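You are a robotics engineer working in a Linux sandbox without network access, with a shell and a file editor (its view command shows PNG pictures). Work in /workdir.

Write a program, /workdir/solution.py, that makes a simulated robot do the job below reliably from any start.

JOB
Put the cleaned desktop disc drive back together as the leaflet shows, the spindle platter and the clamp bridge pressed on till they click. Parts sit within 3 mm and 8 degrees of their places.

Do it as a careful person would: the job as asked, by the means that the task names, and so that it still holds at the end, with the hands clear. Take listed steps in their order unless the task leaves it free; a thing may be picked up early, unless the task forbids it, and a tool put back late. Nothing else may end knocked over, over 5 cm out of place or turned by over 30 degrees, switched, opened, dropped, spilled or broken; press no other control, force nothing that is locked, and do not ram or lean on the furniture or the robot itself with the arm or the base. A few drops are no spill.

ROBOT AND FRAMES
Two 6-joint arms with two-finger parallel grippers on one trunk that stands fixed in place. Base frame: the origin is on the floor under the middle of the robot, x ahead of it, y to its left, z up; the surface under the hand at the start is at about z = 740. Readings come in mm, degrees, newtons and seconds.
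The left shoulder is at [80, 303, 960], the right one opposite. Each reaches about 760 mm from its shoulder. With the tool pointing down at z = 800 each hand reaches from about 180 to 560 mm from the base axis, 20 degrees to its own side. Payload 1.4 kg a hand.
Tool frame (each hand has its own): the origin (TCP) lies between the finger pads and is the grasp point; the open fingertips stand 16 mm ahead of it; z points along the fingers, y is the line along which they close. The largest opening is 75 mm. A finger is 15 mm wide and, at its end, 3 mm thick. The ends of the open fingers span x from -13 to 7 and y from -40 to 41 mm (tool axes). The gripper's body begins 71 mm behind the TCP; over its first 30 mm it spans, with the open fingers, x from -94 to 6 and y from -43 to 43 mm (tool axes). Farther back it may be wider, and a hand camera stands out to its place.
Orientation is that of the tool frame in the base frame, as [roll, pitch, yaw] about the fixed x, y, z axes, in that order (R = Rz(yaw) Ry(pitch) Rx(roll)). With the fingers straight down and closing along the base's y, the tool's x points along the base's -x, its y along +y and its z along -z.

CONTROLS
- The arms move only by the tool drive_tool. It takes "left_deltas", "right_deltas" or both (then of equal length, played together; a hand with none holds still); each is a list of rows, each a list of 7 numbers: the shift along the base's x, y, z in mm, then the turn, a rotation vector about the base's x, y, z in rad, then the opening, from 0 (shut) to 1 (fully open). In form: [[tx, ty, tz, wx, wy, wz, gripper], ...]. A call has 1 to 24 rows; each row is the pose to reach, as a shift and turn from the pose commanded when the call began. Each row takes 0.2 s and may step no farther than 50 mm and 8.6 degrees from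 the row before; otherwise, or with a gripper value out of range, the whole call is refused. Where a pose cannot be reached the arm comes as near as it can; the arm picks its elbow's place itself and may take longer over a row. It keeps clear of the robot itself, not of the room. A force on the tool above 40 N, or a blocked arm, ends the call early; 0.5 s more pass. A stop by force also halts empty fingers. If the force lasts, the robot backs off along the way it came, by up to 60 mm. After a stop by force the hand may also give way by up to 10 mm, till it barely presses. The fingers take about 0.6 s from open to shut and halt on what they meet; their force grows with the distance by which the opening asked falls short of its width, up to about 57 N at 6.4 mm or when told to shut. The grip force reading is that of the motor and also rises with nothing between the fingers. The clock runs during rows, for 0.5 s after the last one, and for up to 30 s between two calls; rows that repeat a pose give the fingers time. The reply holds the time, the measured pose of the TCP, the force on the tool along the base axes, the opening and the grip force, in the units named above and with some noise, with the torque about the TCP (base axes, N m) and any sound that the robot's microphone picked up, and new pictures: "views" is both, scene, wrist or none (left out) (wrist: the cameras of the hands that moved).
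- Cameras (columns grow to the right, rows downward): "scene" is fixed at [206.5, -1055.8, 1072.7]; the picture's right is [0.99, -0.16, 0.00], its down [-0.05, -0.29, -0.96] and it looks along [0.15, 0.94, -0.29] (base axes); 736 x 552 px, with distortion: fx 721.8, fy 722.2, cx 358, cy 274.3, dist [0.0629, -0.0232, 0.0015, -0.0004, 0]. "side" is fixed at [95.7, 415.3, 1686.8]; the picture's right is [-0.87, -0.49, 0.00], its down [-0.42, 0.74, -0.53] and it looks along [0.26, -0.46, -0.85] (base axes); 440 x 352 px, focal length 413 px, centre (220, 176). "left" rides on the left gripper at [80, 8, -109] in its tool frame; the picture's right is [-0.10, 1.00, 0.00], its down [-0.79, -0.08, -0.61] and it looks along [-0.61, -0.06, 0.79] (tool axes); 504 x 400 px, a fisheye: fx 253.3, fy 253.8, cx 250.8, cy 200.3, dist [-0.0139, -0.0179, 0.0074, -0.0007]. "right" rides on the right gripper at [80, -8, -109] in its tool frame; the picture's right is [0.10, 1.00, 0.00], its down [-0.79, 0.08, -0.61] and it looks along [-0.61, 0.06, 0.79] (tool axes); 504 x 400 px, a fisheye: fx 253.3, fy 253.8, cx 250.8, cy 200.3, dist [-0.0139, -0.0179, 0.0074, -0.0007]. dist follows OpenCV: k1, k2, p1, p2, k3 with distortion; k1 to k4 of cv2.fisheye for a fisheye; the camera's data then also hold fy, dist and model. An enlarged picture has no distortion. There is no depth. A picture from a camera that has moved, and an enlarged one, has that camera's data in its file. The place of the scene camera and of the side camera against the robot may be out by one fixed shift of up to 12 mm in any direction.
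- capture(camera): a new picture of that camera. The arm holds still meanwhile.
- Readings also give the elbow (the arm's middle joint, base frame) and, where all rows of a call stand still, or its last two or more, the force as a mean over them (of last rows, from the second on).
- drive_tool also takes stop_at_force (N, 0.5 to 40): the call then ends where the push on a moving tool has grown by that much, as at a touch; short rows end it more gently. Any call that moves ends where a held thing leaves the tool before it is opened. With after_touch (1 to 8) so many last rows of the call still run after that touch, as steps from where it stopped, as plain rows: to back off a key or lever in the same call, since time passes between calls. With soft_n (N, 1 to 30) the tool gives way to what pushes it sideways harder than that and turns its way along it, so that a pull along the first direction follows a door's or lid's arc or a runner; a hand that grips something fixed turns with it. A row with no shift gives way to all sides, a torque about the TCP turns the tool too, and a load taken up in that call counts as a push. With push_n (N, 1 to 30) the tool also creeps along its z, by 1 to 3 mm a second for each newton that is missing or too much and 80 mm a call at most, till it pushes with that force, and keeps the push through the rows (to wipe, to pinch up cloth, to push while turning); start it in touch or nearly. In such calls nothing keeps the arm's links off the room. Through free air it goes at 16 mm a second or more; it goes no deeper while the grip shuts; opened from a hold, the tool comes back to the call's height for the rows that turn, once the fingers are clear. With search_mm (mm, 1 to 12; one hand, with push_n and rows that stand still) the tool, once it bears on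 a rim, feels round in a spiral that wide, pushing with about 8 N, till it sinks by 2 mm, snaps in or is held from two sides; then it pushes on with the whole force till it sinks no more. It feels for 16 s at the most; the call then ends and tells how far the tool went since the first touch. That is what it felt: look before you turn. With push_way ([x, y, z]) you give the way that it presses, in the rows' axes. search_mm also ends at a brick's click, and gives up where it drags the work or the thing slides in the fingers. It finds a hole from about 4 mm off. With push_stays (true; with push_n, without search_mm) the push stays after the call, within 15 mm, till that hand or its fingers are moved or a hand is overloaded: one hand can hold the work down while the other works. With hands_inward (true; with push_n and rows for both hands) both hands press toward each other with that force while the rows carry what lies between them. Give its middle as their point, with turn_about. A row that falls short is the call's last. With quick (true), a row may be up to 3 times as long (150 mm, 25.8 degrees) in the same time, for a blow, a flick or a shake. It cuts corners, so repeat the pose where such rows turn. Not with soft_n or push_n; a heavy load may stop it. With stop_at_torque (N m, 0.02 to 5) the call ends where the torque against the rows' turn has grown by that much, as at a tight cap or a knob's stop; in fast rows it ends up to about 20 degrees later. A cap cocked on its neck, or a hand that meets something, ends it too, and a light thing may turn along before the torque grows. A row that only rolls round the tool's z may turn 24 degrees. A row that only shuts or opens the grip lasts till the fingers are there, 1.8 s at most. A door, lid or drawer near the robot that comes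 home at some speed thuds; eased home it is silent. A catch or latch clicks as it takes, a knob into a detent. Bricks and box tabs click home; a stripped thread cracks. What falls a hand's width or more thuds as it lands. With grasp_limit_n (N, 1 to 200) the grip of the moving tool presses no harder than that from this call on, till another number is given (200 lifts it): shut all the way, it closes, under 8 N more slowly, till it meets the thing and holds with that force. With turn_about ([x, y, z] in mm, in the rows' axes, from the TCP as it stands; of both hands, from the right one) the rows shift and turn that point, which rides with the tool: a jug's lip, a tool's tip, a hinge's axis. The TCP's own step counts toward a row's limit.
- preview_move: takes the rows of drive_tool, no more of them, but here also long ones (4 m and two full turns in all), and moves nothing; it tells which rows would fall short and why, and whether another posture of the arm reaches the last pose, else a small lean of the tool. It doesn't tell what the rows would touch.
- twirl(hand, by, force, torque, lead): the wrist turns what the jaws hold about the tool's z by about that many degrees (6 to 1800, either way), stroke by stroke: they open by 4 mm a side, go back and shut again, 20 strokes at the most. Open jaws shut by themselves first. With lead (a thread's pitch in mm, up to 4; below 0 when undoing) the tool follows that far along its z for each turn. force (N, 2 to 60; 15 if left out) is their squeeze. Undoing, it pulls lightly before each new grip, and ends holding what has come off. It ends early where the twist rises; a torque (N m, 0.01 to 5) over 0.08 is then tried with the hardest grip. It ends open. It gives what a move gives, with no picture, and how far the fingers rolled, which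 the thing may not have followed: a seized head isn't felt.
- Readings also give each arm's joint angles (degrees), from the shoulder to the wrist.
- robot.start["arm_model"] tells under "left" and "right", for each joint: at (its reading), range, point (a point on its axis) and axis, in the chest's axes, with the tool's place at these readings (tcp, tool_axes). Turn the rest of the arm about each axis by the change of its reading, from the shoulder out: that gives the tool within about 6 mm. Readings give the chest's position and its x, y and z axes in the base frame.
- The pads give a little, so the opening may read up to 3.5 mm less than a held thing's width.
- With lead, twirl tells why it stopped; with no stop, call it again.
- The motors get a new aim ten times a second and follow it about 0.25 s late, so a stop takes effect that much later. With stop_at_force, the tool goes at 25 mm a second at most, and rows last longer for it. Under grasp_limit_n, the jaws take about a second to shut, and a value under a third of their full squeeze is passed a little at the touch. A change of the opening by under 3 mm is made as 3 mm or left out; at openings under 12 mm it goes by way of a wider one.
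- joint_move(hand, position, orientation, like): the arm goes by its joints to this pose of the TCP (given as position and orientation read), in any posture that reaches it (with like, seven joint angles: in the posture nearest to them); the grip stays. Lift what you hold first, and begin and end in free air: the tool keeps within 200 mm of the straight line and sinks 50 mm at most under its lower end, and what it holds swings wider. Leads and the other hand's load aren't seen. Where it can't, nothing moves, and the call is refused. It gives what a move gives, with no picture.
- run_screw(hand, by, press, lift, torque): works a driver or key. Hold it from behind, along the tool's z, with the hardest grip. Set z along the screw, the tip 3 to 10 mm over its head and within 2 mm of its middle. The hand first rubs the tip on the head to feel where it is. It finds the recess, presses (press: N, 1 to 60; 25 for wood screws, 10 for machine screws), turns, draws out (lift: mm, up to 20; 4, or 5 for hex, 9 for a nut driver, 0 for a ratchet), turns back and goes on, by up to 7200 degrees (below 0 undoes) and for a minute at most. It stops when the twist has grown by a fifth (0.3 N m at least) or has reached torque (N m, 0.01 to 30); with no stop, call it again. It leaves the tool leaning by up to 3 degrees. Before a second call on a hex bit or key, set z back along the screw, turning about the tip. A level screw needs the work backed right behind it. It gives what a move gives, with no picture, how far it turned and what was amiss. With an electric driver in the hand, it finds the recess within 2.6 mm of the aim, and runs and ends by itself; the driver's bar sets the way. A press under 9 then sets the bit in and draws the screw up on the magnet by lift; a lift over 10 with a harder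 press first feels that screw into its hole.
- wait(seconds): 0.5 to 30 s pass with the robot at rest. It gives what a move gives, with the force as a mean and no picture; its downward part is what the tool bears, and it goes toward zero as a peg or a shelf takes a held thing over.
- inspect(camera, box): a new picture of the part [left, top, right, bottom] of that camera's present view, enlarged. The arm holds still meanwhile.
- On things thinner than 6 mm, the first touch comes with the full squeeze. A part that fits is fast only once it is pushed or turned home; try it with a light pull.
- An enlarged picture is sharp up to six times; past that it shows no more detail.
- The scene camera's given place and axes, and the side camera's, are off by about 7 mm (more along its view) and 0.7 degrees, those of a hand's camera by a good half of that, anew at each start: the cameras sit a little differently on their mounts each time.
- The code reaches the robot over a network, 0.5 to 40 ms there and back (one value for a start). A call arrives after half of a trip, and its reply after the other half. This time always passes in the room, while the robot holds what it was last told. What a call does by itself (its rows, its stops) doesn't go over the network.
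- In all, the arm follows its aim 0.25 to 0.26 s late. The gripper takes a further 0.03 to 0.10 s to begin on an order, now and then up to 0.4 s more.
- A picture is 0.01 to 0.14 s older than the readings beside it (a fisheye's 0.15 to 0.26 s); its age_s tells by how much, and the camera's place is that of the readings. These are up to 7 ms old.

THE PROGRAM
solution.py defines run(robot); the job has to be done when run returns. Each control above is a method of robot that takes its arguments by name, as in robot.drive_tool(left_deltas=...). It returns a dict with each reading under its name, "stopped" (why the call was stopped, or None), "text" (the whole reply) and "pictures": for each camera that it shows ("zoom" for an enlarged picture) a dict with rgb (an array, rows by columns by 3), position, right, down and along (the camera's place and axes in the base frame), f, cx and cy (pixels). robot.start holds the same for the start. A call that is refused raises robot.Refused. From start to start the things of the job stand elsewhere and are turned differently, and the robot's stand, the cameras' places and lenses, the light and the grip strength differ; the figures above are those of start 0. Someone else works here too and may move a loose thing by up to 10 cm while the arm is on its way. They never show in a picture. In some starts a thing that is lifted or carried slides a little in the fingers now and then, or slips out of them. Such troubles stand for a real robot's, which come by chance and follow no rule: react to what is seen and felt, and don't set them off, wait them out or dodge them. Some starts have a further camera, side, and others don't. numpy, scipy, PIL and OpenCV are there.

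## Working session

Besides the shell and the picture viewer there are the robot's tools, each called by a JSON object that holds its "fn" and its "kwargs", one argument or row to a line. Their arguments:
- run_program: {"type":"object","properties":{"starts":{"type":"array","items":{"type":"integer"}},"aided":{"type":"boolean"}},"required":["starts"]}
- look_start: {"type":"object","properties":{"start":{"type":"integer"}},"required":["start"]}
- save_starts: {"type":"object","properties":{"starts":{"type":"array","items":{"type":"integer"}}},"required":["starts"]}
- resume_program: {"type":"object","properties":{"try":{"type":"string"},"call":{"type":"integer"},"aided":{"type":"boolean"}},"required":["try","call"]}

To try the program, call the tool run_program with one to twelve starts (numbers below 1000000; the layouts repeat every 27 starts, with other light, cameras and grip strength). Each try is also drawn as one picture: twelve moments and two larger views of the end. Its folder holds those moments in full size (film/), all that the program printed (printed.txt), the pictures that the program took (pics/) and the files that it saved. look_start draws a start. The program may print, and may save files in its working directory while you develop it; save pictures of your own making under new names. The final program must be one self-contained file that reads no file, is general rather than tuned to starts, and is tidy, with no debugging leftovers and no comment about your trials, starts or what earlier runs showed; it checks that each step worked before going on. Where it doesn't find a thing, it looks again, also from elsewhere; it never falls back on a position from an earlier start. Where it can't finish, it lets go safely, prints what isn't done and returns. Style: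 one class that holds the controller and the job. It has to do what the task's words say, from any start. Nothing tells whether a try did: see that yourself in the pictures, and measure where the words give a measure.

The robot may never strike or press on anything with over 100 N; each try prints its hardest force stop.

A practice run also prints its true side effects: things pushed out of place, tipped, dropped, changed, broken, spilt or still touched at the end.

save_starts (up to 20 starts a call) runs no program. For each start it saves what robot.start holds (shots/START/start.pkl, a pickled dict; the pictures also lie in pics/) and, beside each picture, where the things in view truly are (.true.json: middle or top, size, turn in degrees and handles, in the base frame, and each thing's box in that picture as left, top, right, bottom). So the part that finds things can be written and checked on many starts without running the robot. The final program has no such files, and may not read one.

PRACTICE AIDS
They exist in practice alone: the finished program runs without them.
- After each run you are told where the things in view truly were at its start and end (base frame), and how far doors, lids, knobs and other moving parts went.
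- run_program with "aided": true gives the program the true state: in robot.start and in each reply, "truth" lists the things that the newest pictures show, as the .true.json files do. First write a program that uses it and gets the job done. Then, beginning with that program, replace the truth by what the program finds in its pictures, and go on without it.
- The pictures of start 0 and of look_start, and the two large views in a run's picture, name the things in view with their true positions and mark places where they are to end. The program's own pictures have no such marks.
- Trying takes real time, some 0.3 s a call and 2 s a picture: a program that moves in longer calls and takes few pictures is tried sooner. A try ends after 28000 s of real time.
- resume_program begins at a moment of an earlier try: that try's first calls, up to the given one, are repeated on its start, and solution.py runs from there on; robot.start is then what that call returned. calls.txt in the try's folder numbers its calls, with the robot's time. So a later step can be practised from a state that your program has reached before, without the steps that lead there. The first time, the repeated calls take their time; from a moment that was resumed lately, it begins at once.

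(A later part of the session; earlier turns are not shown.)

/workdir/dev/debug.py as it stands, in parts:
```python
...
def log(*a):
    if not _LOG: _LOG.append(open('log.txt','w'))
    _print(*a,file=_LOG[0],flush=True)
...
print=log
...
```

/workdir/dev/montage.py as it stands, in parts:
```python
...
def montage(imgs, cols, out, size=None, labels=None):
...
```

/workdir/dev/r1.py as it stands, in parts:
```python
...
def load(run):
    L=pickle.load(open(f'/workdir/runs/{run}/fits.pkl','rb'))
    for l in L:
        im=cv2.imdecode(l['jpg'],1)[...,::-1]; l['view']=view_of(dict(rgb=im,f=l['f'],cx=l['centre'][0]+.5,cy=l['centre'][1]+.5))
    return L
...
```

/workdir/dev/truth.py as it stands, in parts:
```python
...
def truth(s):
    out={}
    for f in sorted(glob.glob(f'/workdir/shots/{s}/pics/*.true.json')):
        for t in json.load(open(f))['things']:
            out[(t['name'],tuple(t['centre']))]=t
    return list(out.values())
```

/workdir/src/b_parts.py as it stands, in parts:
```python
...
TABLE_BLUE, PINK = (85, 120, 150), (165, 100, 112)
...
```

```bash
cd /workdir; cat src/e_space.py src/f_core.py
```

```text
# ---------------------------------------------------------------- room for the gripper

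TIGHT, ROOMY, WIDE = 1.5, 5.0, 13.0
FINGER_GAP, HOVER = 4.5, 32.0
TILTS = (-10, 0, 10, 20, 28, 35, 41, 46, 50)
DOWNWARD = pose(axes=np.diag([-1.0, 1.0, -1.0]))


def reliefs_of(body):
    """Height maps of a model with 1 mm cells, widened by each of the three margins."""
    corner = np.floor(body.low[:2]) - WIDE - 2
    x, y = np.mgrid[corner[0]:body.high[0] + WIDE + 3, corner[1]:body.high[1] + WIDE + 3]
    rays = unit(np.c_[x.ravel(), y.ravel(), np.full(x.size, -1e5)])
    drops = np.concatenate([cast_on_model(body, np.array([0, 0, 1e5]), part)[0] * -part[:, 2]
                            for part in np.array_split(rays, len(rays) // 2000 + 1)])
    heights = np.maximum(1e5 - drops, -1e3).reshape(x.shape).astype(np.float32)
    return Record(corner=corner, maps={margin: cv2.dilate(heights, round_mask(margin)) for margin in (TIGHT, ROOMY, WIDE)})


def round_mask(radius):
    steps = np.arange(-int(radius), int(radius) + 1)
    return (np.hypot(steps, steps[:, None]) <= radius).astype(np.uint8)


def cell_values(grid, cells):
    cells = np.rint(cells).astype(int)
    return grid[np.clip(cells[..., 0], 0, grid.shape[0] - 1), np.clip(cells[..., 1], 0, grid.shape[1] - 1)]


def gaps_over(reliefs, place, points, margin):
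    """How far points are above a part that stands at this place."""
    local = apply(inverse(place), points)
    return local[..., 2] - cell_values(reliefs.maps[margin], local[..., :2] - reliefs.corner)


@functools.lru_cache(maxsize=None)
def gripper_points(opening):
    """Points on the underside of the gripper and its camera, in the tool's frame."""
    points = []
    for z in np.r_[15.5:-12:-3, -16:-51:-6]:
        back = np.interp(-z, [-16, 30, 50], [-6, -52, -94])
        thick = np.interp(-z, [-16, 10, 30, 50], [2.9, 7.4, 15.4, 21])
        for x in np.linspace(back, 6, 4 if z > 15 else 3):
            points += [(x, side * (opening / 2 + t), z) for side in (-1, 1) for t in (0, thick)]
    points += [(x, y, -53) for x in np.linspace(-96, 8, 8) for y in np.linspace(-60, 60, 9)]
    points += [(80 + 0.79 * v - 0.61 * w, u, -109 + 0.61 * v + 0.79 * w)
               for u in np.linspace(-32, 32, 5) for v in (-22, 0, 22) for w in (-24, 0)]
    return np.array(points)


def tool_for_grip(grip, yaw, tilt):
    """The tool's pose on a part, leaning by tilt degrees about the closing line."""
    sine, cosine = np.sin(np.radians(tilt)), np.cos(np.radians(tilt))
    corner = 6.5 * np.sign(tilt) * (1 - max(0, 1 - abs(tilt) / 45) / cosine)
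    ahead = corner * cosine - 16 * sine
    below = 16 * cosine + 6.5 * abs(sine) - 0.8 * abs(sine * cosine)
    return pose(grip.point, yaw=yaw) @ pose((ahead, 0, below), rotation([0, -np.radians(tilt), 0])) @ DOWNWARD


def grasps_of(kind):
    """All grasps of a kind of part, and the families of those that hold it in the same way."""
    grasps, families = [], {}
    for number, grip in enumerate(kind.grips):
        opening = min(75.0, grip.width + 2 * FINGER_GAP)
        points = np.vstack([gripper_points(opening), gripper_points(grip.width + 4)[:60]])
        for tilt, turn in itertools.product(TILTS, range(0, 360, 180 if kind.turns else 12)):
            tool = tool_for_grip(grip, grip.across + 90 + turn, tilt)
            if gaps_over(kind.reliefs, np.eye(4), apply(tool, gripper_points(opening)), TIGHT).min() > 0:
                families.setdefault((number, tilt, turn if kind.turns else 0), []).append(len(grasps))
                closing = np.r_[tool[:3, 1], 0, 0, 0]
                grasps.append(Record(tool=tool, points=apply(tool, points), tilt=tilt, width=grip.width,
                                     upset=spread(0.5, (1, 1, 2)) + 2 * np.outer(closing, closing),
                                     level=grip.point[2], opening=opening, cost=grip.cost + ((tilt - 5) / 35) ** 2))
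    return grasps, [np.array(family) for family in families.values()]


def levelled(place, height):
    """The pose stood upright at a height."""
    return pose((*place[:2, 3], height), yaw=yaw_of(place))


def thinned(tools, shift=33, turn=6.5):
    """Few enough of a path's poses to drive it at a good pace."""
    kept = [tools[0]]
    for tool, ahead in zip(tools[1:], tools[2:]):
        step = step_between(kept[-1], ahead)
        if np.linalg.norm(step[:3]) > shift or np.degrees(np.linalg.norm(step[3:])) > turn:
            kept.append(tool)
    return kept + [tools[-1]]


def paced(tools, shift, turn):
    """The poses after the first, filled in so that no step is longer than shift mm or turn degrees."""
    path = []
    for first, second in zip(tools, tools[1:]):
        run, spin = second[:3, 3] - first[:3, 3], rotation_vector(second[:3, :3] @ first[:3, :3].T)
        count = int(max(np.linalg.norm(run) / shift, np.degrees(np.linalg.norm(spin)) / turn)) + 1
        path += [pose(first[:3, 3] + run * share, rotation(spin * share) @ first[:3, :3])
                 for share in np.arange(1, count + 1) / count]
    return path


# ---------------------------------------------------------------- the controller

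UP = np.array([0.0, 0.0, 1.0])
ON_TABLE = spread((2, 2, 0.3), (0.3, 0.3, 2))
SLID = spread(2.5, 5)


class Setback(Exception):
    """A step did not go as it should."""


class DriveAssembly:
    """Finds the parts, keeps an estimate of them and of the arms' errors, and builds the drive."""

    def __init__(self, robot):
        self.robot, self.reply = robot, robot.start
        self.kinds = {kind.name: kind for kind in drive_parts()}
        for kind in self.kinds.values():
            kind.reliefs = reliefs_of(kind.body)
            kind.grasps, kind.families = grasps_of(kind)
        self.doubt = np.zeros((0, 0))
        self.things = []
        self.arms = [self.new_arm('left', 1), self.new_arm('right', -1)]

    # ------------------------------------------------------------ the estimate

    def new_block(self, covariance):
        self.doubt = block_diag(self.doubt, covariance)
        return np.arange(len(self.doubt) - len(covariance), len(self.doubt))

    def new_arm(self, hand, side):
        start = self.robot.start
        links = links_of(start['arm_model'][hand], np.array(start['chest position']))
        tool, lens = read_tool(start, hand), start['pictures'][hand]
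        joints = backward(links, tool)[0]
        return Record(hand=hand, side=side, links=links, lens=lens, mount=inverse(tool) @ camera_place(lens),
                      errors=np.zeros(len(ARM_DOUBTS)), block=self.new_block(np.diag(ARM_DOUBTS ** 2)),
                      joints=joints, motors=joints, aim=joints, looked_from=joints, opening=75.0,
                      width=start[hand + '_grip_width'], load=None)

    def new_thing(self, kind, place, covariance):
        thing = Record(kind=kind, pose=place, holder=None, block=self.new_block(covariance), seat=None)
        self.things.append(thing)
        return thing

    def reset(self, thing, holder, place, covariance):
        """Start a thing's estimate afresh at a place in the base frame, riding on holder."""
        thing.holder, thing.pose = holder, inverse(self.where(holder)) @ place
        self.doubt[thing.block, :] = self.doubt[:, thing.block] = 0
        self.loosen(thing, covariance)

    def attach(self, thing, holder):
        """Let a thing ride on another holder from now on, keeping what is known of its place."""
        place = self.where(thing)
        change = adjoint(inverse(place)) @ (self.influence(thing) - self.influence(holder))
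        thing.holder, thing.pose = holder, inverse(self.where(holder)) @ place
        self.doubt[thing.block, :] = change @ self.doubt
        self.doubt[:, thing.block] = self.doubt @ change.T

    def loosen(self, thing, covariance):
        self.doubt[np.ix_(thing.block, thing.block)] += covariance

    def where(self, item):
        """The pose of an arm's tool or of a thing in the base frame."""
        if item is None:
            return np.eye(4)
        if hasattr(item, 'hand'):
            return tool_at(item, item.joints)
        return self.where(item.holder) @ item.pose

    def camera(self, arm):
        return nudged(self.where(arm) @ arm.mount, arm.errors[MOUNT])

    def influence(self, item):
        """How each number of the estimate moves an item, as steps in the base frame."""
        steps = np.zeros((6, len(self.doubt)))
        if hasattr(item, 'hand'):
            tool = self.where(item)
            changed = [tool_at(item, item.joints, item.errors + 1e-4 * way) for way in np.eye(len(item.errors))]
            steps[:, item.block] = adjoint(tool) @ np.array([step_between(tool, c) for c in changed]).T / 1e-4
        elif item is not None:
            steps = self.influence(item.holder)
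            steps[:, item.block] += adjoint(self.where(item))
        return steps

    def sighting(self, arm, item):
        """An item's pose in an arm's camera, and how each number of the estimate changes it."""
        camera, place = self.camera(arm), self.where(item)
        steps = self.influence(item) - self.influence(arm)
        steps[:, arm.block[MOUNT]] -= adjoint(camera)
        return inverse(camera) @ place, adjoint(inverse(place)) @ steps

    def surprise(self, arm, item, found):
        """By how many standard deviations a fit differs from what was expected."""
        expected, slope = self.sighting(arm, item)
        information = found.information + 1e-4 * np.eye(6)
        miss = step_between(expected, found.place) + np.linalg.solve(information, found.pull)
        return np.sqrt(miss @ np.linalg.solve(slope @ self.doubt @ slope.T + found.bias + np.linalg.inv(information), miss))

    def absorb(self, arm, item, found):
        """Correct the estimate by a fit (an iterated Kalman step)."""
        damping = np.linalg.inv(np.eye(6) + found.information @ found.bias)
        information, pull = damping @ found.information, damping @ found.pull
        done = np.zeros(len(self.doubt))
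        for _ in range(2):
            expected, slope = self.sighting(arm, item)
            gain = self.doubt @ slope.T @ np.linalg.inv(np.eye(6) + information @ slope @ self.doubt @ slope.T)
            step = gain @ (information @ (step_between(expected, found.place) + slope @ done) + pull) - done
            done += step
            for other in self.arms:
                other.errors += step[other.block]
            for thing in self.things:
                thing.pose = nudged(thing.pose, step[thing.block])
        self.doubt -= gain @ information @ slope @ self.doubt
        self.doubt = (self.doubt + self.doubt.T) / 2

    def forget_play(self, arm):
        """The play in an arm is another after each move."""
        travel = joint_travel(arm.joints, arm.looked_from)
        keep = np.exp(-travel / 40) * (1 - 0.02 * min(1.0, travel))
        play = arm.block[PLAY]
        arm.errors[PLAY] *= keep
        self.doubt[play, :] *= keep
        self.doubt[:, play] *= keep
        self.doubt[play, play] += (1 - keep ** 2) * ARM_DOUBTS[PLAY] ** 2
        arm.looked_from = arm.joints

    # ------------------------------------------------------------ looking

    def zoom(self, arm, box):
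        picture = self.robot.inspect(camera=arm.hand, box=[int(v) for v in box])['pictures']['zoom']
        follow(arm, backward(arm.links, camera_place(picture) @ inverse(arm.mount))[0])
        self.forget_play(arm)
        return view_of(picture)

    def zoom_on(self, arm, points, border=8):
        """An enlarged picture that shows these points of the base frame."""
        size = np.array(arm.lens['rgb'].shape[1::-1])
        pixels = np.clip(fisheye_pixels(arm.lens, apply(inverse(self.camera(arm)), points)), 0, size)
        half = np.clip(np.ptp(pixels, axis=0).max() / 2 + border, 32, 125)
        middle = np.clip((pixels.min(0) + pixels.max(0)) / 2, half, size - half)
        return self.zoom(arm, np.r_[middle - half, middle + half])

    def scene_for(self, arm, but):
        """Everything known, apart from one item, as models in an arm's camera."""
        back = inverse(self.camera(arm))
        scene = [(thing.kind.body, back @ self.where(thing)) for thing in self.things if thing is not but]
        return scene + [(gripper_model(arm.width), back @ self.where(arm))] * (but is not arm)

    def fit_item(self, arm, view, item, extra=0, yaws=(0,)):
        """Fit an item's model to a picture; None if it does not show there."""
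        body = gripper_model(arm.width) if item is arm else item.kind.body
        expected, slope = self.sighting(arm, item)
        covariance = 1.5 * slope @ self.doubt @ slope.T + spread(0.7, 0.5) + extra
        found = fit(view, body, expected, covariance, self.scene_for(arm, item), yaws)
        return found if found and found.match > (0.8 if item is arm else item.kind.match) else None

    def measure(self, arm, view, thing, upset):
        """Correct the estimate by what a picture shows of a thing that may have been upset by so much."""
        found = self.fit_item(arm, view, thing, upset)
        if found:
            if self.surprise(arm, thing, found) > 4.5:
                self.loosen(thing, upset)
            self.absorb(arm, thing, found)
        return bool(found)

    def look(self, arm, thing, upset=ON_TABLE, focus=None):
        """Take a close look at a thing, or at the given points of it; tells whether it showed."""
        self.forget_play(arm)
        expected, slope = self.sighting(arm, thing)
        unsure = np.sqrt(np.linalg.eigvalsh((slope @ self.doubt @ slope.T + upset)[:3, :3])[-1])
        points = apply(self.where(thing), thing.kind.body.points) if focus is None else focus
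        view = self.zoom_on(arm, points, 6 + 2 * unsure / np.linalg.norm(expected[:3, 3]) * arm.lens['f'])
        return self.measure(arm, view, thing, upset)

    def look_at_fingers(self, arm):
        tips = apply(self.where(arm), [(0, side * (arm.width / 2 + 8), z) for side in (-1, 1) for z in (16, -25)])
        found = self.fit_item(arm, self.zoom_on(arm, tips, 15), arm)
        if found:
            self.absorb(arm, arm, found)
        return bool(found)
```

```bash
cd /workdir; cat src/g_move.py src/i_plan.py src/j_handle.py; cat dev/debug.py dev/x3.py dev/build.py dev/env.py dev/truth.py
```

```text
    # ------------------------------------------------------------ moving

    def send(self, arm, readings, passing=(), **options):
        """Drive through tool poses as the arm reads them; tells whether the call ran to its end."""
        origin = forward(arm.links, arm.aim)
        rows = [[*(step[:3, 3] - origin[:3, 3]).tolist(), *rotation_vector(step[:3, :3] @ origin[:3, :3].T).tolist(),
                 arm.opening / 75] for step in readings]
        self.reply = self.robot.drive_tool(**{arm.hand + '_deltas': rows}, **options)
        whole = not self.reply['stopped'] and 'out of reach' not in self.reply['text']
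        for motors in [*passing, backward(arm.links, read_tool(self.reply, arm.hand))[0]]:
            follow(arm, motors)
        arm.aim = backward(arm.links, readings[-1])[0] if whole else arm.motors
        arm.width = self.reply[arm.hand + '_grip_width']
        return whole

    def go(self, arm, tools, pace=35, hold=2, touching=False):
        """Drive the tool through true poses; in free air, learn how far the arm sags from its aim."""
        path = joints_for(arm, np.array(paced([self.where(arm), *tools], pace, 7)))[0]
        motors, aims = aims_along(arm, np.clip(path, *arm.links.limits.T))
        trust = 1 - 0.65 * np.exp(-joint_travel(arm.joints, path[-1]) / 12)
        readings = paced(forward(arm.links, np.vstack([arm.aim, aims])), 48, 8.4)
        readings += readings[-1:] * hold
        for first in range(0, len(readings), 24):
            if not self.send(arm, readings[first:first + 24], () if touching else motors[:-1]):
                if touching:
                    return
                raise Setback(f"the {arm.hand} arm was stopped ({self.reply['stopped'] or 'out of reach'})")
        if not touching:
            arm.aim = arm.aim + trust * (arm.motors - motors[-1])

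    def set_fingers(self, arm, opening, hold=2, **options):
        arm.opening = float(np.clip(opening, 0, 75))
        self.send(arm, [forward(arm.links, arm.aim)] * hold, **options)

    def settle(self, arm, target, tolerance):
        """Correct the tool's place until it is within a tolerance sideways."""
        for attempt in range(7):
            miss = target[:3, 3] - self.where(arm)[:3, 3]
            if np.hypot(*miss[:2]) < tolerance * (1 + 0.15 * attempt) and abs(miss[2]) < 1.5:
                break
            self.go(arm, [target], pace=8, hold=1)

    def rise(self, arm, height, pace=10):
        self.go(arm, [shifted(self.where(arm), UP * height)], pace=pace)

    def gaps(self, points, margin, but=()):
        """How far points are above the table and all that stands on it."""
        gaps = points[..., 2] - TABLE_Z
        low, high = points.reshape(-1, 3).min(0), points.reshape(-1, 3).max(0)
        for thing in self.things:
            place, reach = self.where(thing), thing.kind.body.radius + margin + 5
            near = np.all((place[:2, 3] > low[:2] - reach) & (place[:2, 3] < high[:2] + reach))
            if near and not any(thing is other for other in but):
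                gaps = np.minimum(gaps, gaps_over(thing.kind.reliefs, place, points, margin))
        return gaps

    def travel(self, arm, target, margin=18):
        """Rise, cross over everything in between and come down at the target."""
        goal = np.clip(joints_for(arm, target)[0], *arm.links.limits.T)
        tools = tool_at(arm, np.linspace(arm.joints, goal, int(joint_travel(goal, arm.joints) / 1.5) + 2))
        points = gripper_points(round(max(arm.width, arm.opening)))
        if arm.load:
            points = np.vstack([points, apply(arm.load.pose, outline(arm.load.kind.body, 1e3 * UP, 8)[0])])
        swept = points @ tools[:, :3, :3].transpose(0, 2, 1) + tools[:, None, :3, 3]
        levels = tools[:, 2, 3] + margin - self.gaps(swept, WIDE, [arm.load]).min(1)
        levels[[0, -1]] = np.maximum(levels[[0, -1]], tools[[0, -1], 2, 3])
        tools[:, 2, 3] = np.minimum(np.maximum.accumulate(levels), np.maximum.accumulate(levels[::-1])[::-1])
        self.go(arm, [*thinned(tools), target])

    def park(self, arm):
        """Move an arm up to its own side, out of the other's way."""
        place = pose((290, arm.side * 400, 960), yaw=arm.side * 15) @ DOWNWARD
        if np.linalg.norm(step_between(self.where(arm), place)[:3]) > 40:
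            self.travel(arm, place, margin=40)

    def call_on(self, arm):
        self.park(self.arms[arm.side > 0])

    # ------------------------------------------------------------ choosing grasps

    def posture_costs(self, arm, kind, places):
        """The cost of each grasp of a kind at each of these places, clearance aside."""
        tools = np.asarray(places)[..., None, :, :] @ np.array([grasp.tool for grasp in kind.grasps])
        raised = tools.copy()
        raised[..., 2, 3] += HOVER
        return (np.maximum(posture_cost(arm, tools), posture_cost(arm, raised))
                + [grasp.cost / 2 for grasp in kind.grasps])

    def grasp_costs(self, arm, thing, place, but=()):
        """The cost of each grasp of a thing at a place; infinite where the gripper has no room."""
        costs = self.posture_costs(arm, thing.kind, place)
        usable = np.flatnonzero(np.isfinite(costs))
        if len(usable):
            points = apply(place, np.array([thing.kind.grasps[index].points for index in usable]))
            tight, roomy = (self.gaps(points, margin, [thing, *but]).min(1) for margin in (TIGHT, ROOMY))
            costs[usable] += np.where(tight < -0.5, np.inf, np.where(roomy < -0.5, 0.8, 0))
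        return costs

    def best_transfer(self, thing, source, goal, but=()):
        """The cheapest way for one arm to take a thing from source to goal, or None."""
        best = None
        for arm in self.arms:
            taking = self.grasp_costs(arm, thing, source, but)
            if np.isfinite(taking).any():
                giving = self.grasp_costs(arm, thing, goal, but)
                for family in thing.kind.families:
                    first, second = family[taking[family].argmin()], family[giving[family].argmin()]
                    cost = taking[first] + giving[second]
                    if cost < (best.cost if best else np.inf):
                        best = Record(cost=cost, arm=arm, take=thing.kind.grasps[first],
                                      give=thing.kind.grasps[second], goal=goal)
        return best

    # ------------------------------------------------------------ taking and putting down

    def pick(self, arm, thing, grasp):
        """Take a thing up."""
        def target():
            return self.where(thing) @ grasp.tool

        arm.opening = grasp.opening
        self.travel(arm, shifted(target(), UP * HOVER))
        if not self.look(arm, thing):
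            raise Setback(f'the {thing.kind.name} is not where it was')
        self.go(arm, [shifted(target(), UP * (thing.kind.body.high[2] - grasp.level + 5))], pace=10)
        if not self.look(arm, thing):
            raise Setback(f'the {thing.kind.name} is not where it was')
        self.settle(arm, shifted(target(), UP * (thing.kind.body.high[2] - grasp.level + 4)), 1.5)
        self.go(arm, [shifted(target(), UP * 0.5)], pace=5, hold=1)
        self.settle(arm, target(), 2)
        self.forget_play(arm)
        self.attach(thing, arm)
        self.loosen(thing, grasp.upset)
        self.set_fingers(arm, max(0, grasp.width - thing.kind.pinch), hold=4, grasp_limit_n=200)
        arm.load = thing
        self.rise(arm, 25, pace=6)
        if not self.look(arm, thing, SLID):
            raise Setback(f'the {thing.kind.name} is not in the hand')

    def tool_for(self, thing, goal, grasp):
        """Where the tool must be for the thing that it holds to be at goal."""
        if thing.kind.turns is None:
            twist = grasp.tool[:3, :3] @ thing.pose[:3, :3]
            goal = goal @ pose(yaw=np.degrees(np.arctan2(twist[1, 0] - twist[0, 1], twist[0, 0] + twist[1, 1])))
        return goal @ inverse(thing.pose)

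    def let_go(self, arm):
        arm.load = None
        self.set_fingers(arm, arm.width + 8, hold=3, grasp_limit_n=200)

    def set_down(self, arm, thing, goal, grasp):
        """Stand the held thing on the table."""
        self.travel(arm, shifted(self.tool_for(thing, goal, grasp), UP * 15))
        self.look(arm, thing, SLID)
        target = self.tool_for(thing, goal, grasp)
        self.go(arm, [shifted(target, UP * 5)], pace=5, hold=1)
        self.go(arm, [shifted(target, UP * -2.5)], pace=2.5, hold=1, touching=True)
        self.reset(thing, None, levelled(self.where(thing), TABLE_Z), ON_TABLE)
        self.let_go(arm)
        self.rise(arm, HOVER)
        if not self.look(arm, thing):
            raise Setback(f'the {thing.kind.name} does not stand where it was put')

    def insert(self, arm, thing, base, seat, grasp):
        """Bring the held thing over its seat on base and let it down onto it."""
        kind = thing.kind

        def target(height):
            return shifted(self.tool_for(thing, self.where(base) @ seat, grasp), UP * height)

        def offset():
            return self.where(thing)[:3, 3] - (self.where(base) @ seat)[:3, 3]

        def look():
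            around = apply(self.where(base) @ seat, [(x, y, 5) for x in (-50, 50) for y in (-50, 50)])
            self.look(arm, thing, SLID)
            view = self.zoom_on(arm, around)
            for other in self.things:
                if other is base or other.kind.name in ('chassis', 'deck', 'pickup') and other.seat is not None:
                    self.measure(arm, view, other, spread(0.3, 0.3))

        self.travel(arm, target(kind.entry + 16))
        look()
        for attempt in range(4):
            self.go(arm, [target(kind.entry + 4)], pace=6)
            look()
            self.settle(arm, target(kind.entry + 2.5), 0.7)
            print('  entry', offset(), kind.entry)
            self.go(arm, [target(kind.entry - 6.5)], pace=2, touching=True)
            print('  plunge', offset(), self.reply[arm.hand + '_wrist_force'])
            look()
            print('  seen  ', offset(), fmt(step_between(self.where(base) @ seat, self.where(thing))))
            if offset()[2] < kind.entry - 2.5:
                break
        self.go(arm, [target(-2.5)], pace=3, touching=True)
        print('  down', offset(), self.reply[arm.hand + '_wrist_force'])
        return target, offset
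import time, pickle
np.set_printoptions(precision=1,suppress=True,linewidth=190)
NAMES={'drive chassis':'chassis','controller board':'board','rubber damper':'damper','motor deck':'deck','laser pickup':'pickup','large gear':'white gear','small gear':'red gear','medium gear':'yellow gear','disc loader':'loader','clamp disc':'clamp','spindle platter':'platter','clamp bridge':'bridge'}
def truth_pose(t):
    zc=t['centre'][2]-t['size'][2]/2 if t['tilt'] else t['foot_top_z'][0]
    return pose([t['centre'][0],t['centre'][1],zc],yaw=t['yaw'])
def fmt(e): return '%s %s'%(e[:3],np.degrees(e[3:]))
_LOG=[]
def log(*a):
    if not _LOG: _LOG.append(open('log.txt','w'))
    _print(*a,file=_LOG[0],flush=True)
_print=print
def say(*a): log(*a); _print(*a)
print=log
_fit=fit; _last=[None]
def fit(*a,**k):
    _last[0]=_fit(*a,**k); return _last[0]
class Debug(DriveAssembly):
    count=0; verbose=True; log=[]; t0=time.time(); save=True; calls=0
    def fit_item(self,arm,view,item,*a,**k):
        expected,slope=self.sighting(arm,item)
        r=super().fit_item(arm,view,item,*a,**k); f=_last[0]; name='fingers' if item is arm else item.kind.name
        Debug.count+=1
        if Debug.save:
            im=(255*(view.image[...,::-1]/255)**.75).astype(np.uint8).copy()
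            if f:
                for p,m,w in zip(project(view,apply(f.place,f.edges.points)),f.miss,f.weight):
                    cv2.circle(im,tuple(np.rint(p*16).astype(int)),14,(0,255,0) if abs(m)<1 and w>0.05*f.weight.max() else (0,0,255),-1,cv2.LINE_AA,4)
            cv2.imwrite('f%03d_%s.jpg'%(Debug.count,name.replace(' ','')),im,[1,85])
        if self.verbose: log('   f%03d %s %s'%(Debug.count,arm.hand[0],name),'none' if not f else 'm=%.2f n=%d s=%.1f %s%s'%(f.match,f.support,self.surprise(arm,item,f),fmt(step_between(expected,f.place)),'' if r else ' REJECT'))
        if f and Debug.keep: Debug.log.append(dict(n=Debug.count,hand=arm.hand,name=name,joints=arm.joints,place=f.place,information=f.information,match=f.match,expected=expected,f=view.f,centre=view.centre,held=getattr(item,'holder',None) is arm,scene=[(t.kind.name,inverse(self.camera(arm))@self.where(t)) for t in self.things if t is not item],tool=inverse(self.camera(arm))@self.where(arm),width=arm.width,jpg=cv2.imencode('.jpg',view.image[...,::-1].astype(np.uint8),[1,95])[1]))
        return r
    keep=False
    def send(self,arm,readings,*a,**k):
        r=super().send(arm,readings,*a,**k)
        extra=[l for l in self.reply['text'].split('\n') if not l.startswith(('left_','right_','chest','t:','left joints allow','right joints allow','stops so far','stopped in'))]
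        if extra or not r: log('   !',self.reply['stopped'],extra)
        return r
    def from_truth(self):
        for t in self.robot.start['truth']:
            if t['name'] in NAMES: self.new_thing(self.kinds[NAMES[t['name']]],truth_pose(t),spread((.5,.5,.3),(.3,.3,.5)) if not t['tilt'] else spread(3,6))
    def named(self,name): return [t for t in self.things if t.kind.name==name]
    def dump(self):
        if Debug.keep: pickle.dump(Debug.log,open('fits.pkl','wb'))
def run(robot):
    Debug.keep=True; PR=[]
    j=Debug(robot); j.from_truth(); ch=j.named('chassis')[0]
    first=[(t.pose[:2,3].copy(),t.kind.body.radius) for t in j.things if t.kind.name in('board','loader','bridge','deck')]
    for arm in j.arms:
        j.look_at_fingers(arm)
        for n in ('board','bridge','loader','deck','chassis'):
            t=j.named(n)[0]; u=fisheye_pixels(arm.lens,apply(inverse(j.camera(arm)),t.pose[None,:3,3]))[0]
            if 30<u[0]<470 and 30<u[1]<290: j.look(arm,t)
    def refind(th):
        r=robot.capture(camera='scene')
        for t in r['truth']:
            if NAMES.get(t['name'])==th.kind.name and all(np.linalg.norm(j.where(o)[:2,3]-t['centre'][:2])>8 for o in j.named(th.kind.name) if o is not th):
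                j.reset(th,None,truth_pose(t),spread((3,3,.5),(1,1,3))); log('refound',t)
    try:
      for kind in list(j.kinds.values())[1:]:
        for k,seat in enumerate(kind.seats):
          for attempt in range(3):
           try:
            base=j.named(kind.base)[0]; ch.seat=0
            if kind.name=='damper': kind.pinch=(0.6,1.0,1.4,1.8)[k]+0.3*attempt; kind.match=0.4
            cands=[t for t in j.named(kind.name) if t.seat is None]
            th=min(cands,key=lambda t:np.linalg.norm(t.pose[:2,3]-[380,-250]))
            def direct(src):
                opts=[(j.best_transfer(th,src,j.where(base)@seat@pose(yaw=y)),y) for y in (kind.turns or (0,))]
                return min(((p,y) for p,y in opts if p),key=lambda e:e[0].cost,default=(None,0))
            p,y=direct(th.pose)
            if p is None or p.cost>4:
                spots=[(x,yy) for x in range(310,480,25) for yy in range(-400,400,25) if all(np.linalg.norm(np.array([x,yy])-c)>r+kind.body.radius+5 for c,r in first+[(j.where(t)[:2,3],t.kind.body.radius) for t in j.things if t is not th])]
                spots=sorted(spots,key=lambda s:np.hypot(s[0]-350,s[1]))[:8]; best=None
                for s_ in spots:
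                    for yaw in range(0,360,30) if kind.turns else (0,):
                        mid=pose((*s_,TABLE_Z),yaw=yaw); a=j.best_transfer(th,th.pose,mid)
                        b=a and direct(mid)[0]
                        if b and (best is None or a.cost+b.cost<best[0]): best=(a.cost+b.cost,a)
                if best is None and p is None: say('NO WAY',kind.name); break
                if best:
                    a=best[1]; log('relay',kind.name,a.arm.hand,a.take.tilt,a.goal[:3,3],'%.1f'%best[0]); j.call_on(a.arm)
                    j.pick(a.arm,th,a.take); log('  pick',a.arm.width)
                    j.set_down(a.arm,th,a.goal,a.give); p,y=direct(th.pose)
            log('==',kind.name,k,p.arm.hand,'tilt',p.take.tilt,'w',p.take.width,'cost %.1f'%p.cost,'t=%.0f'%j.reply['t'],'real %.0f'%(time.time()-Debug.t0)); j.call_on(p.arm); arm=p.arm
            j.pick(arm,th,p.take); log('  pick',kind.pinch,arm.width,j.reply[arm.hand+'_grasp_force'],fmt(step_between(inverse(p.take.tool),th.pose)))
            S=seat@pose(yaw=y); target,offset=j.insert(arm,th,base,S,p.give)
            if kind.clicks:
                T0=target(0)
                for d in range(10,111,10):
                    j.go(arm,[shifted(T0,-UP*d)],pace=200,hold=3,touching=True); F=j.reply[arm.hand+'_wrist_force']; log('  press',d,offset(),F)
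                    PR.append(dict(hand=arm.hand,aim=arm.aim,q=arm.motors,F=F,M=j.reply[arm.hand+'_ft_torque'],links=arm.links,d=d,name=kind.name))
                    if 'snap' in j.reply['text'] or j.reply['stopped'] or F[2]>34: break
                say('  pressed',d,F,'snap' in j.reply['text'])
                j.go(arm,[target(-1)],pace=50,touching=True); log('  eased',offset())
            j.attach(th,base); j.loosen(th,spread((1,1,3),2)); j.loosen(ch,spread((1,1,0),(0,0,.5))); j.let_go(arm); j.rise(arm,HOVER)
            j.look(arm,base); j.look(arm,th,spread((2,2,4),4)); th.seat=k
            say('  seated',kind.name,fmt(step_between(S,th.pose)),'t=%.0f'%j.reply['t'])
            break
           except Setback as e:
            say('SETBACK',e)
            for a in j.arms:
                if a.load: j.attach(a.load,None); j.let_go(a); j.rise(a,40)
            refind(th)
      for a in j.arms: j.park(a)
    finally: j.dump(); pickle.dump(PR,open('press.pkl','wb'))
import sys,glob
src=''.join(open(f).read() for f in sorted(glob.glob('/workdir/src/[a-z]_*.py')))
for extra in sys.argv[1:]: src+='\n\n'+open('/workdir/dev/'+extra+'.py').read()
open('/workdir/solution.py','w').write(src); compile(src,'solution.py','exec'); print(len(src.splitlines()),'lines')
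import os,glob
exec(compile(''.join(open(f).read() for f in sorted(glob.glob('/workdir/src/[a-z]_*.py'))),'src','exec'))
exec(open('/workdir/dev/vis.py').read())
np.set_printoptions(precision=2,suppress=True,linewidth=190)
NAMES={'drive chassis':'chassis','controller board':'board','rubber damper':'damper','motor deck':'deck','laser pickup':'pickup','large gear':'white gear','small gear':'red gear','medium gear':'yellow gear','disc loader':'loader','clamp disc':'clamp','spindle platter':'platter','clamp bridge':'bridge'}
import json,glob
def truth(s):
    out={}
    for f in sorted(glob.glob(f'/workdir/shots/{s}/pics/*.true.json')):
        for t in json.load(open(f))['things']:
            out[(t['name'],tuple(t['centre']))]=t
    return list(out.values())
```

```bash
cd /workdir; export OMP_NUM_THREADS=1 OPENBLAS_NUM_THREADS=1; cat dev/vis.py dev/montage.py dev/m.sh dev/sub.py; ls shots/3 shots/3/pics; python3 dev/montage.py view/a.png 3 504 400 shots/3/pics/000_left.png shots/3/pics/000_right.png shots/3/pics/000_scene.png shots/8/pics/000_left.png shots/8/pics/000_right.png shots/8/pics/000_scene.png && echo ok
```

```text
import pickle,glob,sys,time
sys.path.insert(0,'/workdir/dev')
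from montage import montage
def load_views(name=None):
    out=[]
    for f in sorted(glob.glob('/workdir/runs/*/views.pkl')):
        for v in pickle.load(open(f,'rb')):
            if name is None or v['name']==name: v['src']=f.split('/')[-2]; out.append(v)
    return out
def campose(p):
    A=np.c_[p['right'],p['down'],p['along']]; u,s,vt=np.linalg.svd(A); return pose(p['position'],u@vt)
def draw(view,f,z=1,gamma=.75):
    im=(255*(view.image[...,::-1]/255)**gamma).astype(np.uint8); im=cv2.resize(im,None,fx=z,fy=z,interpolation=cv2.INTER_CUBIC)
    for ff in (f if isinstance(f,list) else [f]):
        if ff is None: continue
        px=project(view,apply(ff.place,ff.edges.points))
        for p,m,w in zip(px,ff.miss,ff.weight):
            cv2.circle(im,tuple(np.rint(((p+.5)*z-.5)*16).astype(int)),14,(0,255,0) if abs(m)<1 and w>0.25*ff.weight.max()*.2 else (0,0,255),-1,cv2.LINE_AA,4)
    return im
def rectify(view,place,z,half,s):
    xs=np.arange(-half[0],half[0],1/s); ys=np.arange(half[1],-half[1],-1/s); X,Y=np.meshgrid(xs,ys)
    u=project(view,apply(place,np.dstack([X,Y,X*0+z]))).astype(np.float32)
    im=cv2.remap((255*(view.image[...,::-1]/255)**.75).astype(np.uint8),u,None,cv2.INTER_CUBIC)
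    o=im.copy()
    for x in range(-int(half[0]//10)*10,int(half[0]),10):
        c=int((x+half[0])*s); cv2.line(o,(c,0),(c,len(ys)),(0,255,255),1); cv2.putText(im,str(x),(c+2,12),0,.4,(0,0,255)); cv2.putText(o,str(x),(c+2,12),0,.4,(0,0,255))
    for y in range(-int(half[1]//10)*10,int(half[1]),10):
        c=int((half[1]-y)*s); cv2.line(o,(0,c),(len(xs),c),(0,255,255),1); cv2.putText(im,str(y),(0,c-2),0,.4,(0,0,255)); cv2.putText(o,str(y),(0,c-2),0,.4,(0,0,255))
    return cv2.addWeighted(im,.65,o,.35,0)
def truth_pose(t):
    zc=t['centre'][2]-t['size'][2]/2 if t['tilt'] else t['foot_top_z'][0]
    return pose([t['centre'][0],t['centre'][1],zc],yaw=t['yaw'])
import sys, cv2, numpy as np
def montage(imgs, cols, out, size=None, labels=None):
    if size is None: size=(max(i.shape[1] for i in imgs), max(i.shape[0] for i in imgs))
    rows=(len(imgs)+cols-1)//cols
    M=np.zeros((rows*size[1],cols*size[0],3),np.uint8)
    for k,i in enumerate(imgs):
        s=min(size[0]/i.shape[1],size[1]/i.shape[0])
        j=cv2.resize(i,None,fx=s,fy=s,interpolation=cv2.INTER_AREA if s<1 else cv2.INTER_CUBIC) if abs(s-1)>1e-6 else i.copy()
        j=j[:size[1],:size[0]].copy()
        if labels: cv2.putText(j,str(labels[k]),(3,16),0,0.55,(0,255,255),2)
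        M[k//cols*size[1]:k//cols*size[1]+j.shape[0],k%cols*size[0]:k%cols*size[0]+j.shape[1]]=j
    cv2.imwrite(out,M)
if __name__=='__main__':
    out=sys.argv[1]; cols=int(sys.argv[2]); w=int(sys.argv[3]); h=int(sys.argv[4])
    fs=sys.argv[5:]
    montage([cv2.imread(f) for f in fs],cols,out,(w,h),[f.split('/')[-1][:-4] for f in fs])
#!/bin/bash
# m.sh run cols size n1 n2 ...
d=$(ls -d /workdir/runs/$1_start* | head -1); [ -d /workdir/runs/$1 ] && d=/workdir/runs/$1; c=$2; s=$3; shift 3; fs=""
for n in "$@"; do fs="$fs $(ls $d/f$(printf %03d $n)_*.jpg)"; done
python3 /workdir/dev/montage.py /workdir/view/a.png $c $s $s $fs
def sub(p,a,b,n=1):
    p='/workdir/'+p; s=open(p).read(); assert a in s,(p,a); open(p,'w').write(s.replace(a,b,n))
def cut(p,a,b,new):
    p='/workdir/'+p; s=open(p).read(); i=s.index(a); k=s.index(b,i) if b else len(s); open(p,'w').write(s[:i]+new+s[k:])
shots/3:
pics
start.pkl

shots/3/pics:
000_left.json
000_left.png
000_left.true.json
000_right.json
000_right.png
000_right.true.json
000_scene.json
000_scene.png
000_scene.true.json
000_side.json
000_side.png
000_side.true.json
ok
```

View /workdir/view/a.png

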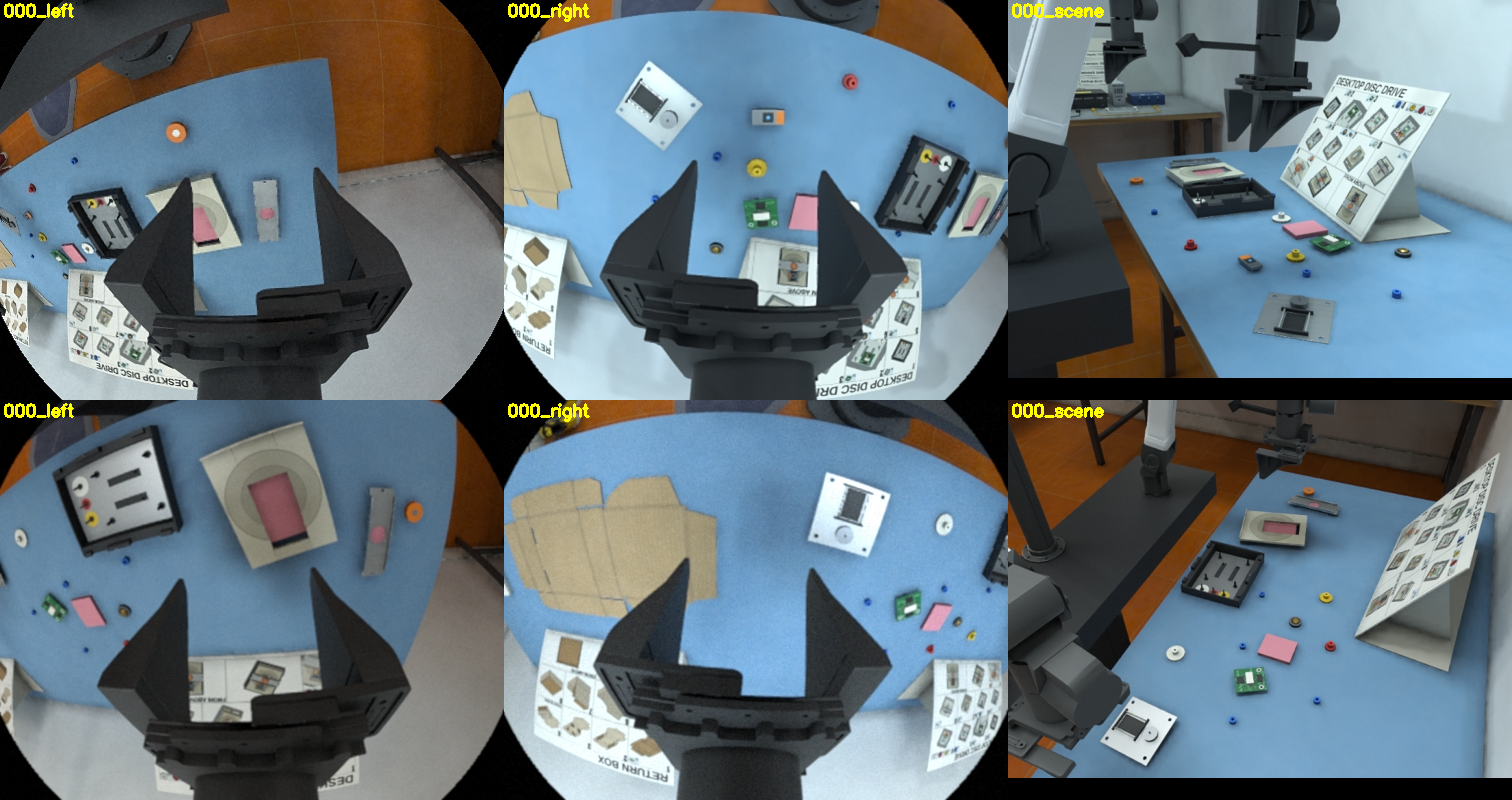

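```bash
cd /workdir; export OMP_NUM_THREADS=1 OPENBLAS_NUM_THREADS=1; cat > /tmp/a.py <<'E'
exec(open('/workdir/dev/env.py').read()); exec(open('/workdir/dev/truth.py').read())
for t in truth(3): print({k:v for k,v in t.items() if k!='box'})
st=pickle.load(open('/workdir/shots/3/start.pkl','rb')); print(st['arm_model']['left']['range'])
E
timeout 100 python3 /tmp/a.py | cut -c1-260 | head -40
```

```text
{'name': 'drive chassis', 'centre': [464.0, 74.0, 762.0], 'size': [146.0, 170.0, 44.0], 'yaw': -95.0, 'tilt': 0, 'foot_top_z': [740.0, 784.0]}
{'name': 'controller board', 'centre': [551.0, -214.0, 753.0], 'size': [54.0, 60.0, 8.0], 'yaw': -77.0, 'tilt': 0, 'foot_top_z': [749.0, 757.0]}
{'name': 'rubber damper', 'centre': [579.0, 74.0, 744.0], 'size': [13.0, 12.0, 9.0], 'yaw': -55.0, 'tilt': 0, 'foot_top_z': [740.0, 749.0]}
{'name': 'rubber damper', 'centre': [456.0, -291.0, 744.0], 'size': [13.0, 12.0, 9.0], 'yaw': 45.0, 'tilt': 0, 'foot_top_z': [740.0, 749.0]}
{'name': 'rubber damper', 'centre': [302.0, 74.0, 744.0], 'size': [13.0, 12.0, 9.0], 'yaw': -43.0, 'tilt': 0, 'foot_top_z': [740.0, 749.0]}
{'name': 'rubber damper', 'centre': [543.0, -397.0, 744.0], 'size': [13.0, 12.0, 9.0], 'yaw': -41.0, 'tilt': 0, 'foot_top_z': [740.0, 749.0]}
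{'name': 'motor deck', 'centre': [385.0, -384.0, 748.0], 'size': [96.0, 102.0, 16.0], 'yaw': 142.0, 'tilt': 0, 'foot_top_z': [740.0, 756.0]}
{'name': 'laser pickup', 'centre': [388.0, -225.0, 745.0], 'size': [44.0, 22.0, 10.0], 'yaw': 97.0, 'tilt': 0, 'foot_top_z': [740.0, 749.0]}
{'name': 'large gear', 'centre': [531.0, -62.0, 747.0], 'size': [36.0, 36.0, 15.0], 'yaw': 45.0, 'tilt': 0, 'foot_top_z': [740.0, 755.0]}
{'name': 'small gear', 'centre': [320.0, -120.0, 747.0], 'size': [20.0, 20.0, 15.0], 'yaw': 47.0, 'tilt': 0, 'foot_top_z': [740.0, 755.0]}
{'name': 'medium gear', 'centre': [470.0, -231.0, 747.0], 'size': [28.0, 28.0, 15.0], 'yaw': 41.0, 'tilt': 0, 'foot_top_z': [740.0, 755.0]}
{'name': 'disc loader', 'centre': [484.0, 280.0, 756.0], 'size': [128.0, 170.0, 19.0], 'yaw': -86.0, 'tilt': 0, 'foot_top_z': [747.0, 766.0]}
{'name': 'clamp disc', 'centre': [312.0, 306.0, 746.0], 'size': [33.0, 33.0, 12.0], 'yaw': -67.0, 'tilt': 0, 'foot_top_z': [740.0, 752.0]}
{'name': 'spindle platter', 'centre': [648.0, -289.0, 745.0], 'size': [28.0, 27.0, 11.0], 'yaw': 32.0, 'tilt': 0, 'foot_top_z': [740.0, 751.0]}
{'name': 'clamp bridge', 'centre': [501.0, 413.0, 753.0], 'size': [146.0, 40.0, 8.0], 'yaw': -7.0, 'tilt': 0, 'foot_top_z': [749.0, 757.0]}
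{'name': 'antistatic pad', 'centre': [551.0, -214.0, 744.0], 'size': [34.0, 40.0, 9.0], 'yaw': -77.0, 'tilt': 0, 'foot_top_z': [740.0, 749.0]}
[[-148.0, 173.0], [-88.0, 118.0], [0.0, 0.0], [2.0, 175.0], [-88.0, 88.0], [2.0, 178.0], [-118.0, 118.0]]
```

```bash
cd /workdir; export OMP_NUM_THREADS=1 OPENBLAS_NUM_THREADS=1
cat > /tmp/a.py <<'E'
exec(open('/workdir/dev/env.py').read())
import json
ims=[];rows=[]
for s in range(40):
  for h in('left','right'):
    st=pickle.load(open(f'/workdir/shots/{s}/start.pkl','rb')); im=st['pictures'][h]['rgb'].astype(np.float32)
    a=im[20:200].reshape(-1,3); m=(a[:,2]>a[:,0]*1.2+5)&(a[:,2]>a[:,1]); c=np.median(a[m],0); rows.append(c)
    if s<12 and h=='right': ims.append(np.clip(im*np.array(TABLE_BLUE)/c,0,255)[:290,:,::-1].astype(np.uint8))
rows=np.array(rows); print(rows.min(0),rows.max(0)); L=np.log(rows); print(np.percentile(L[:,2]-L[:,0],[0,10,50,90,100]),np.percentile(L[:,2]-L[:,1],[0,10,50,90,100]))
print(json.load(open('/workdir/shots/3/pics/000_right.true.json'))['things'][0])
montage(ims,3,'/workdir/view/a.png')
E
timeout 100 python3 /tmp/a.py | cut -c1-260 | head -40
```

```text
[ 63.  85. 102.] [134. 177. 212.]
[0.32 0.43 0.5  0.58 0.64] [0.11 0.14 0.19 0.23 0.24]
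{'name': 'drive chassis', 'centre': [464.0, 74.0, 762.0], 'size': [146.0, 170.0, 44.0], 'yaw': -95.0, 'tilt': 0, 'foot_top_z': [740.0, 784.0], 'box': [366, 129, 466, 239]}
```

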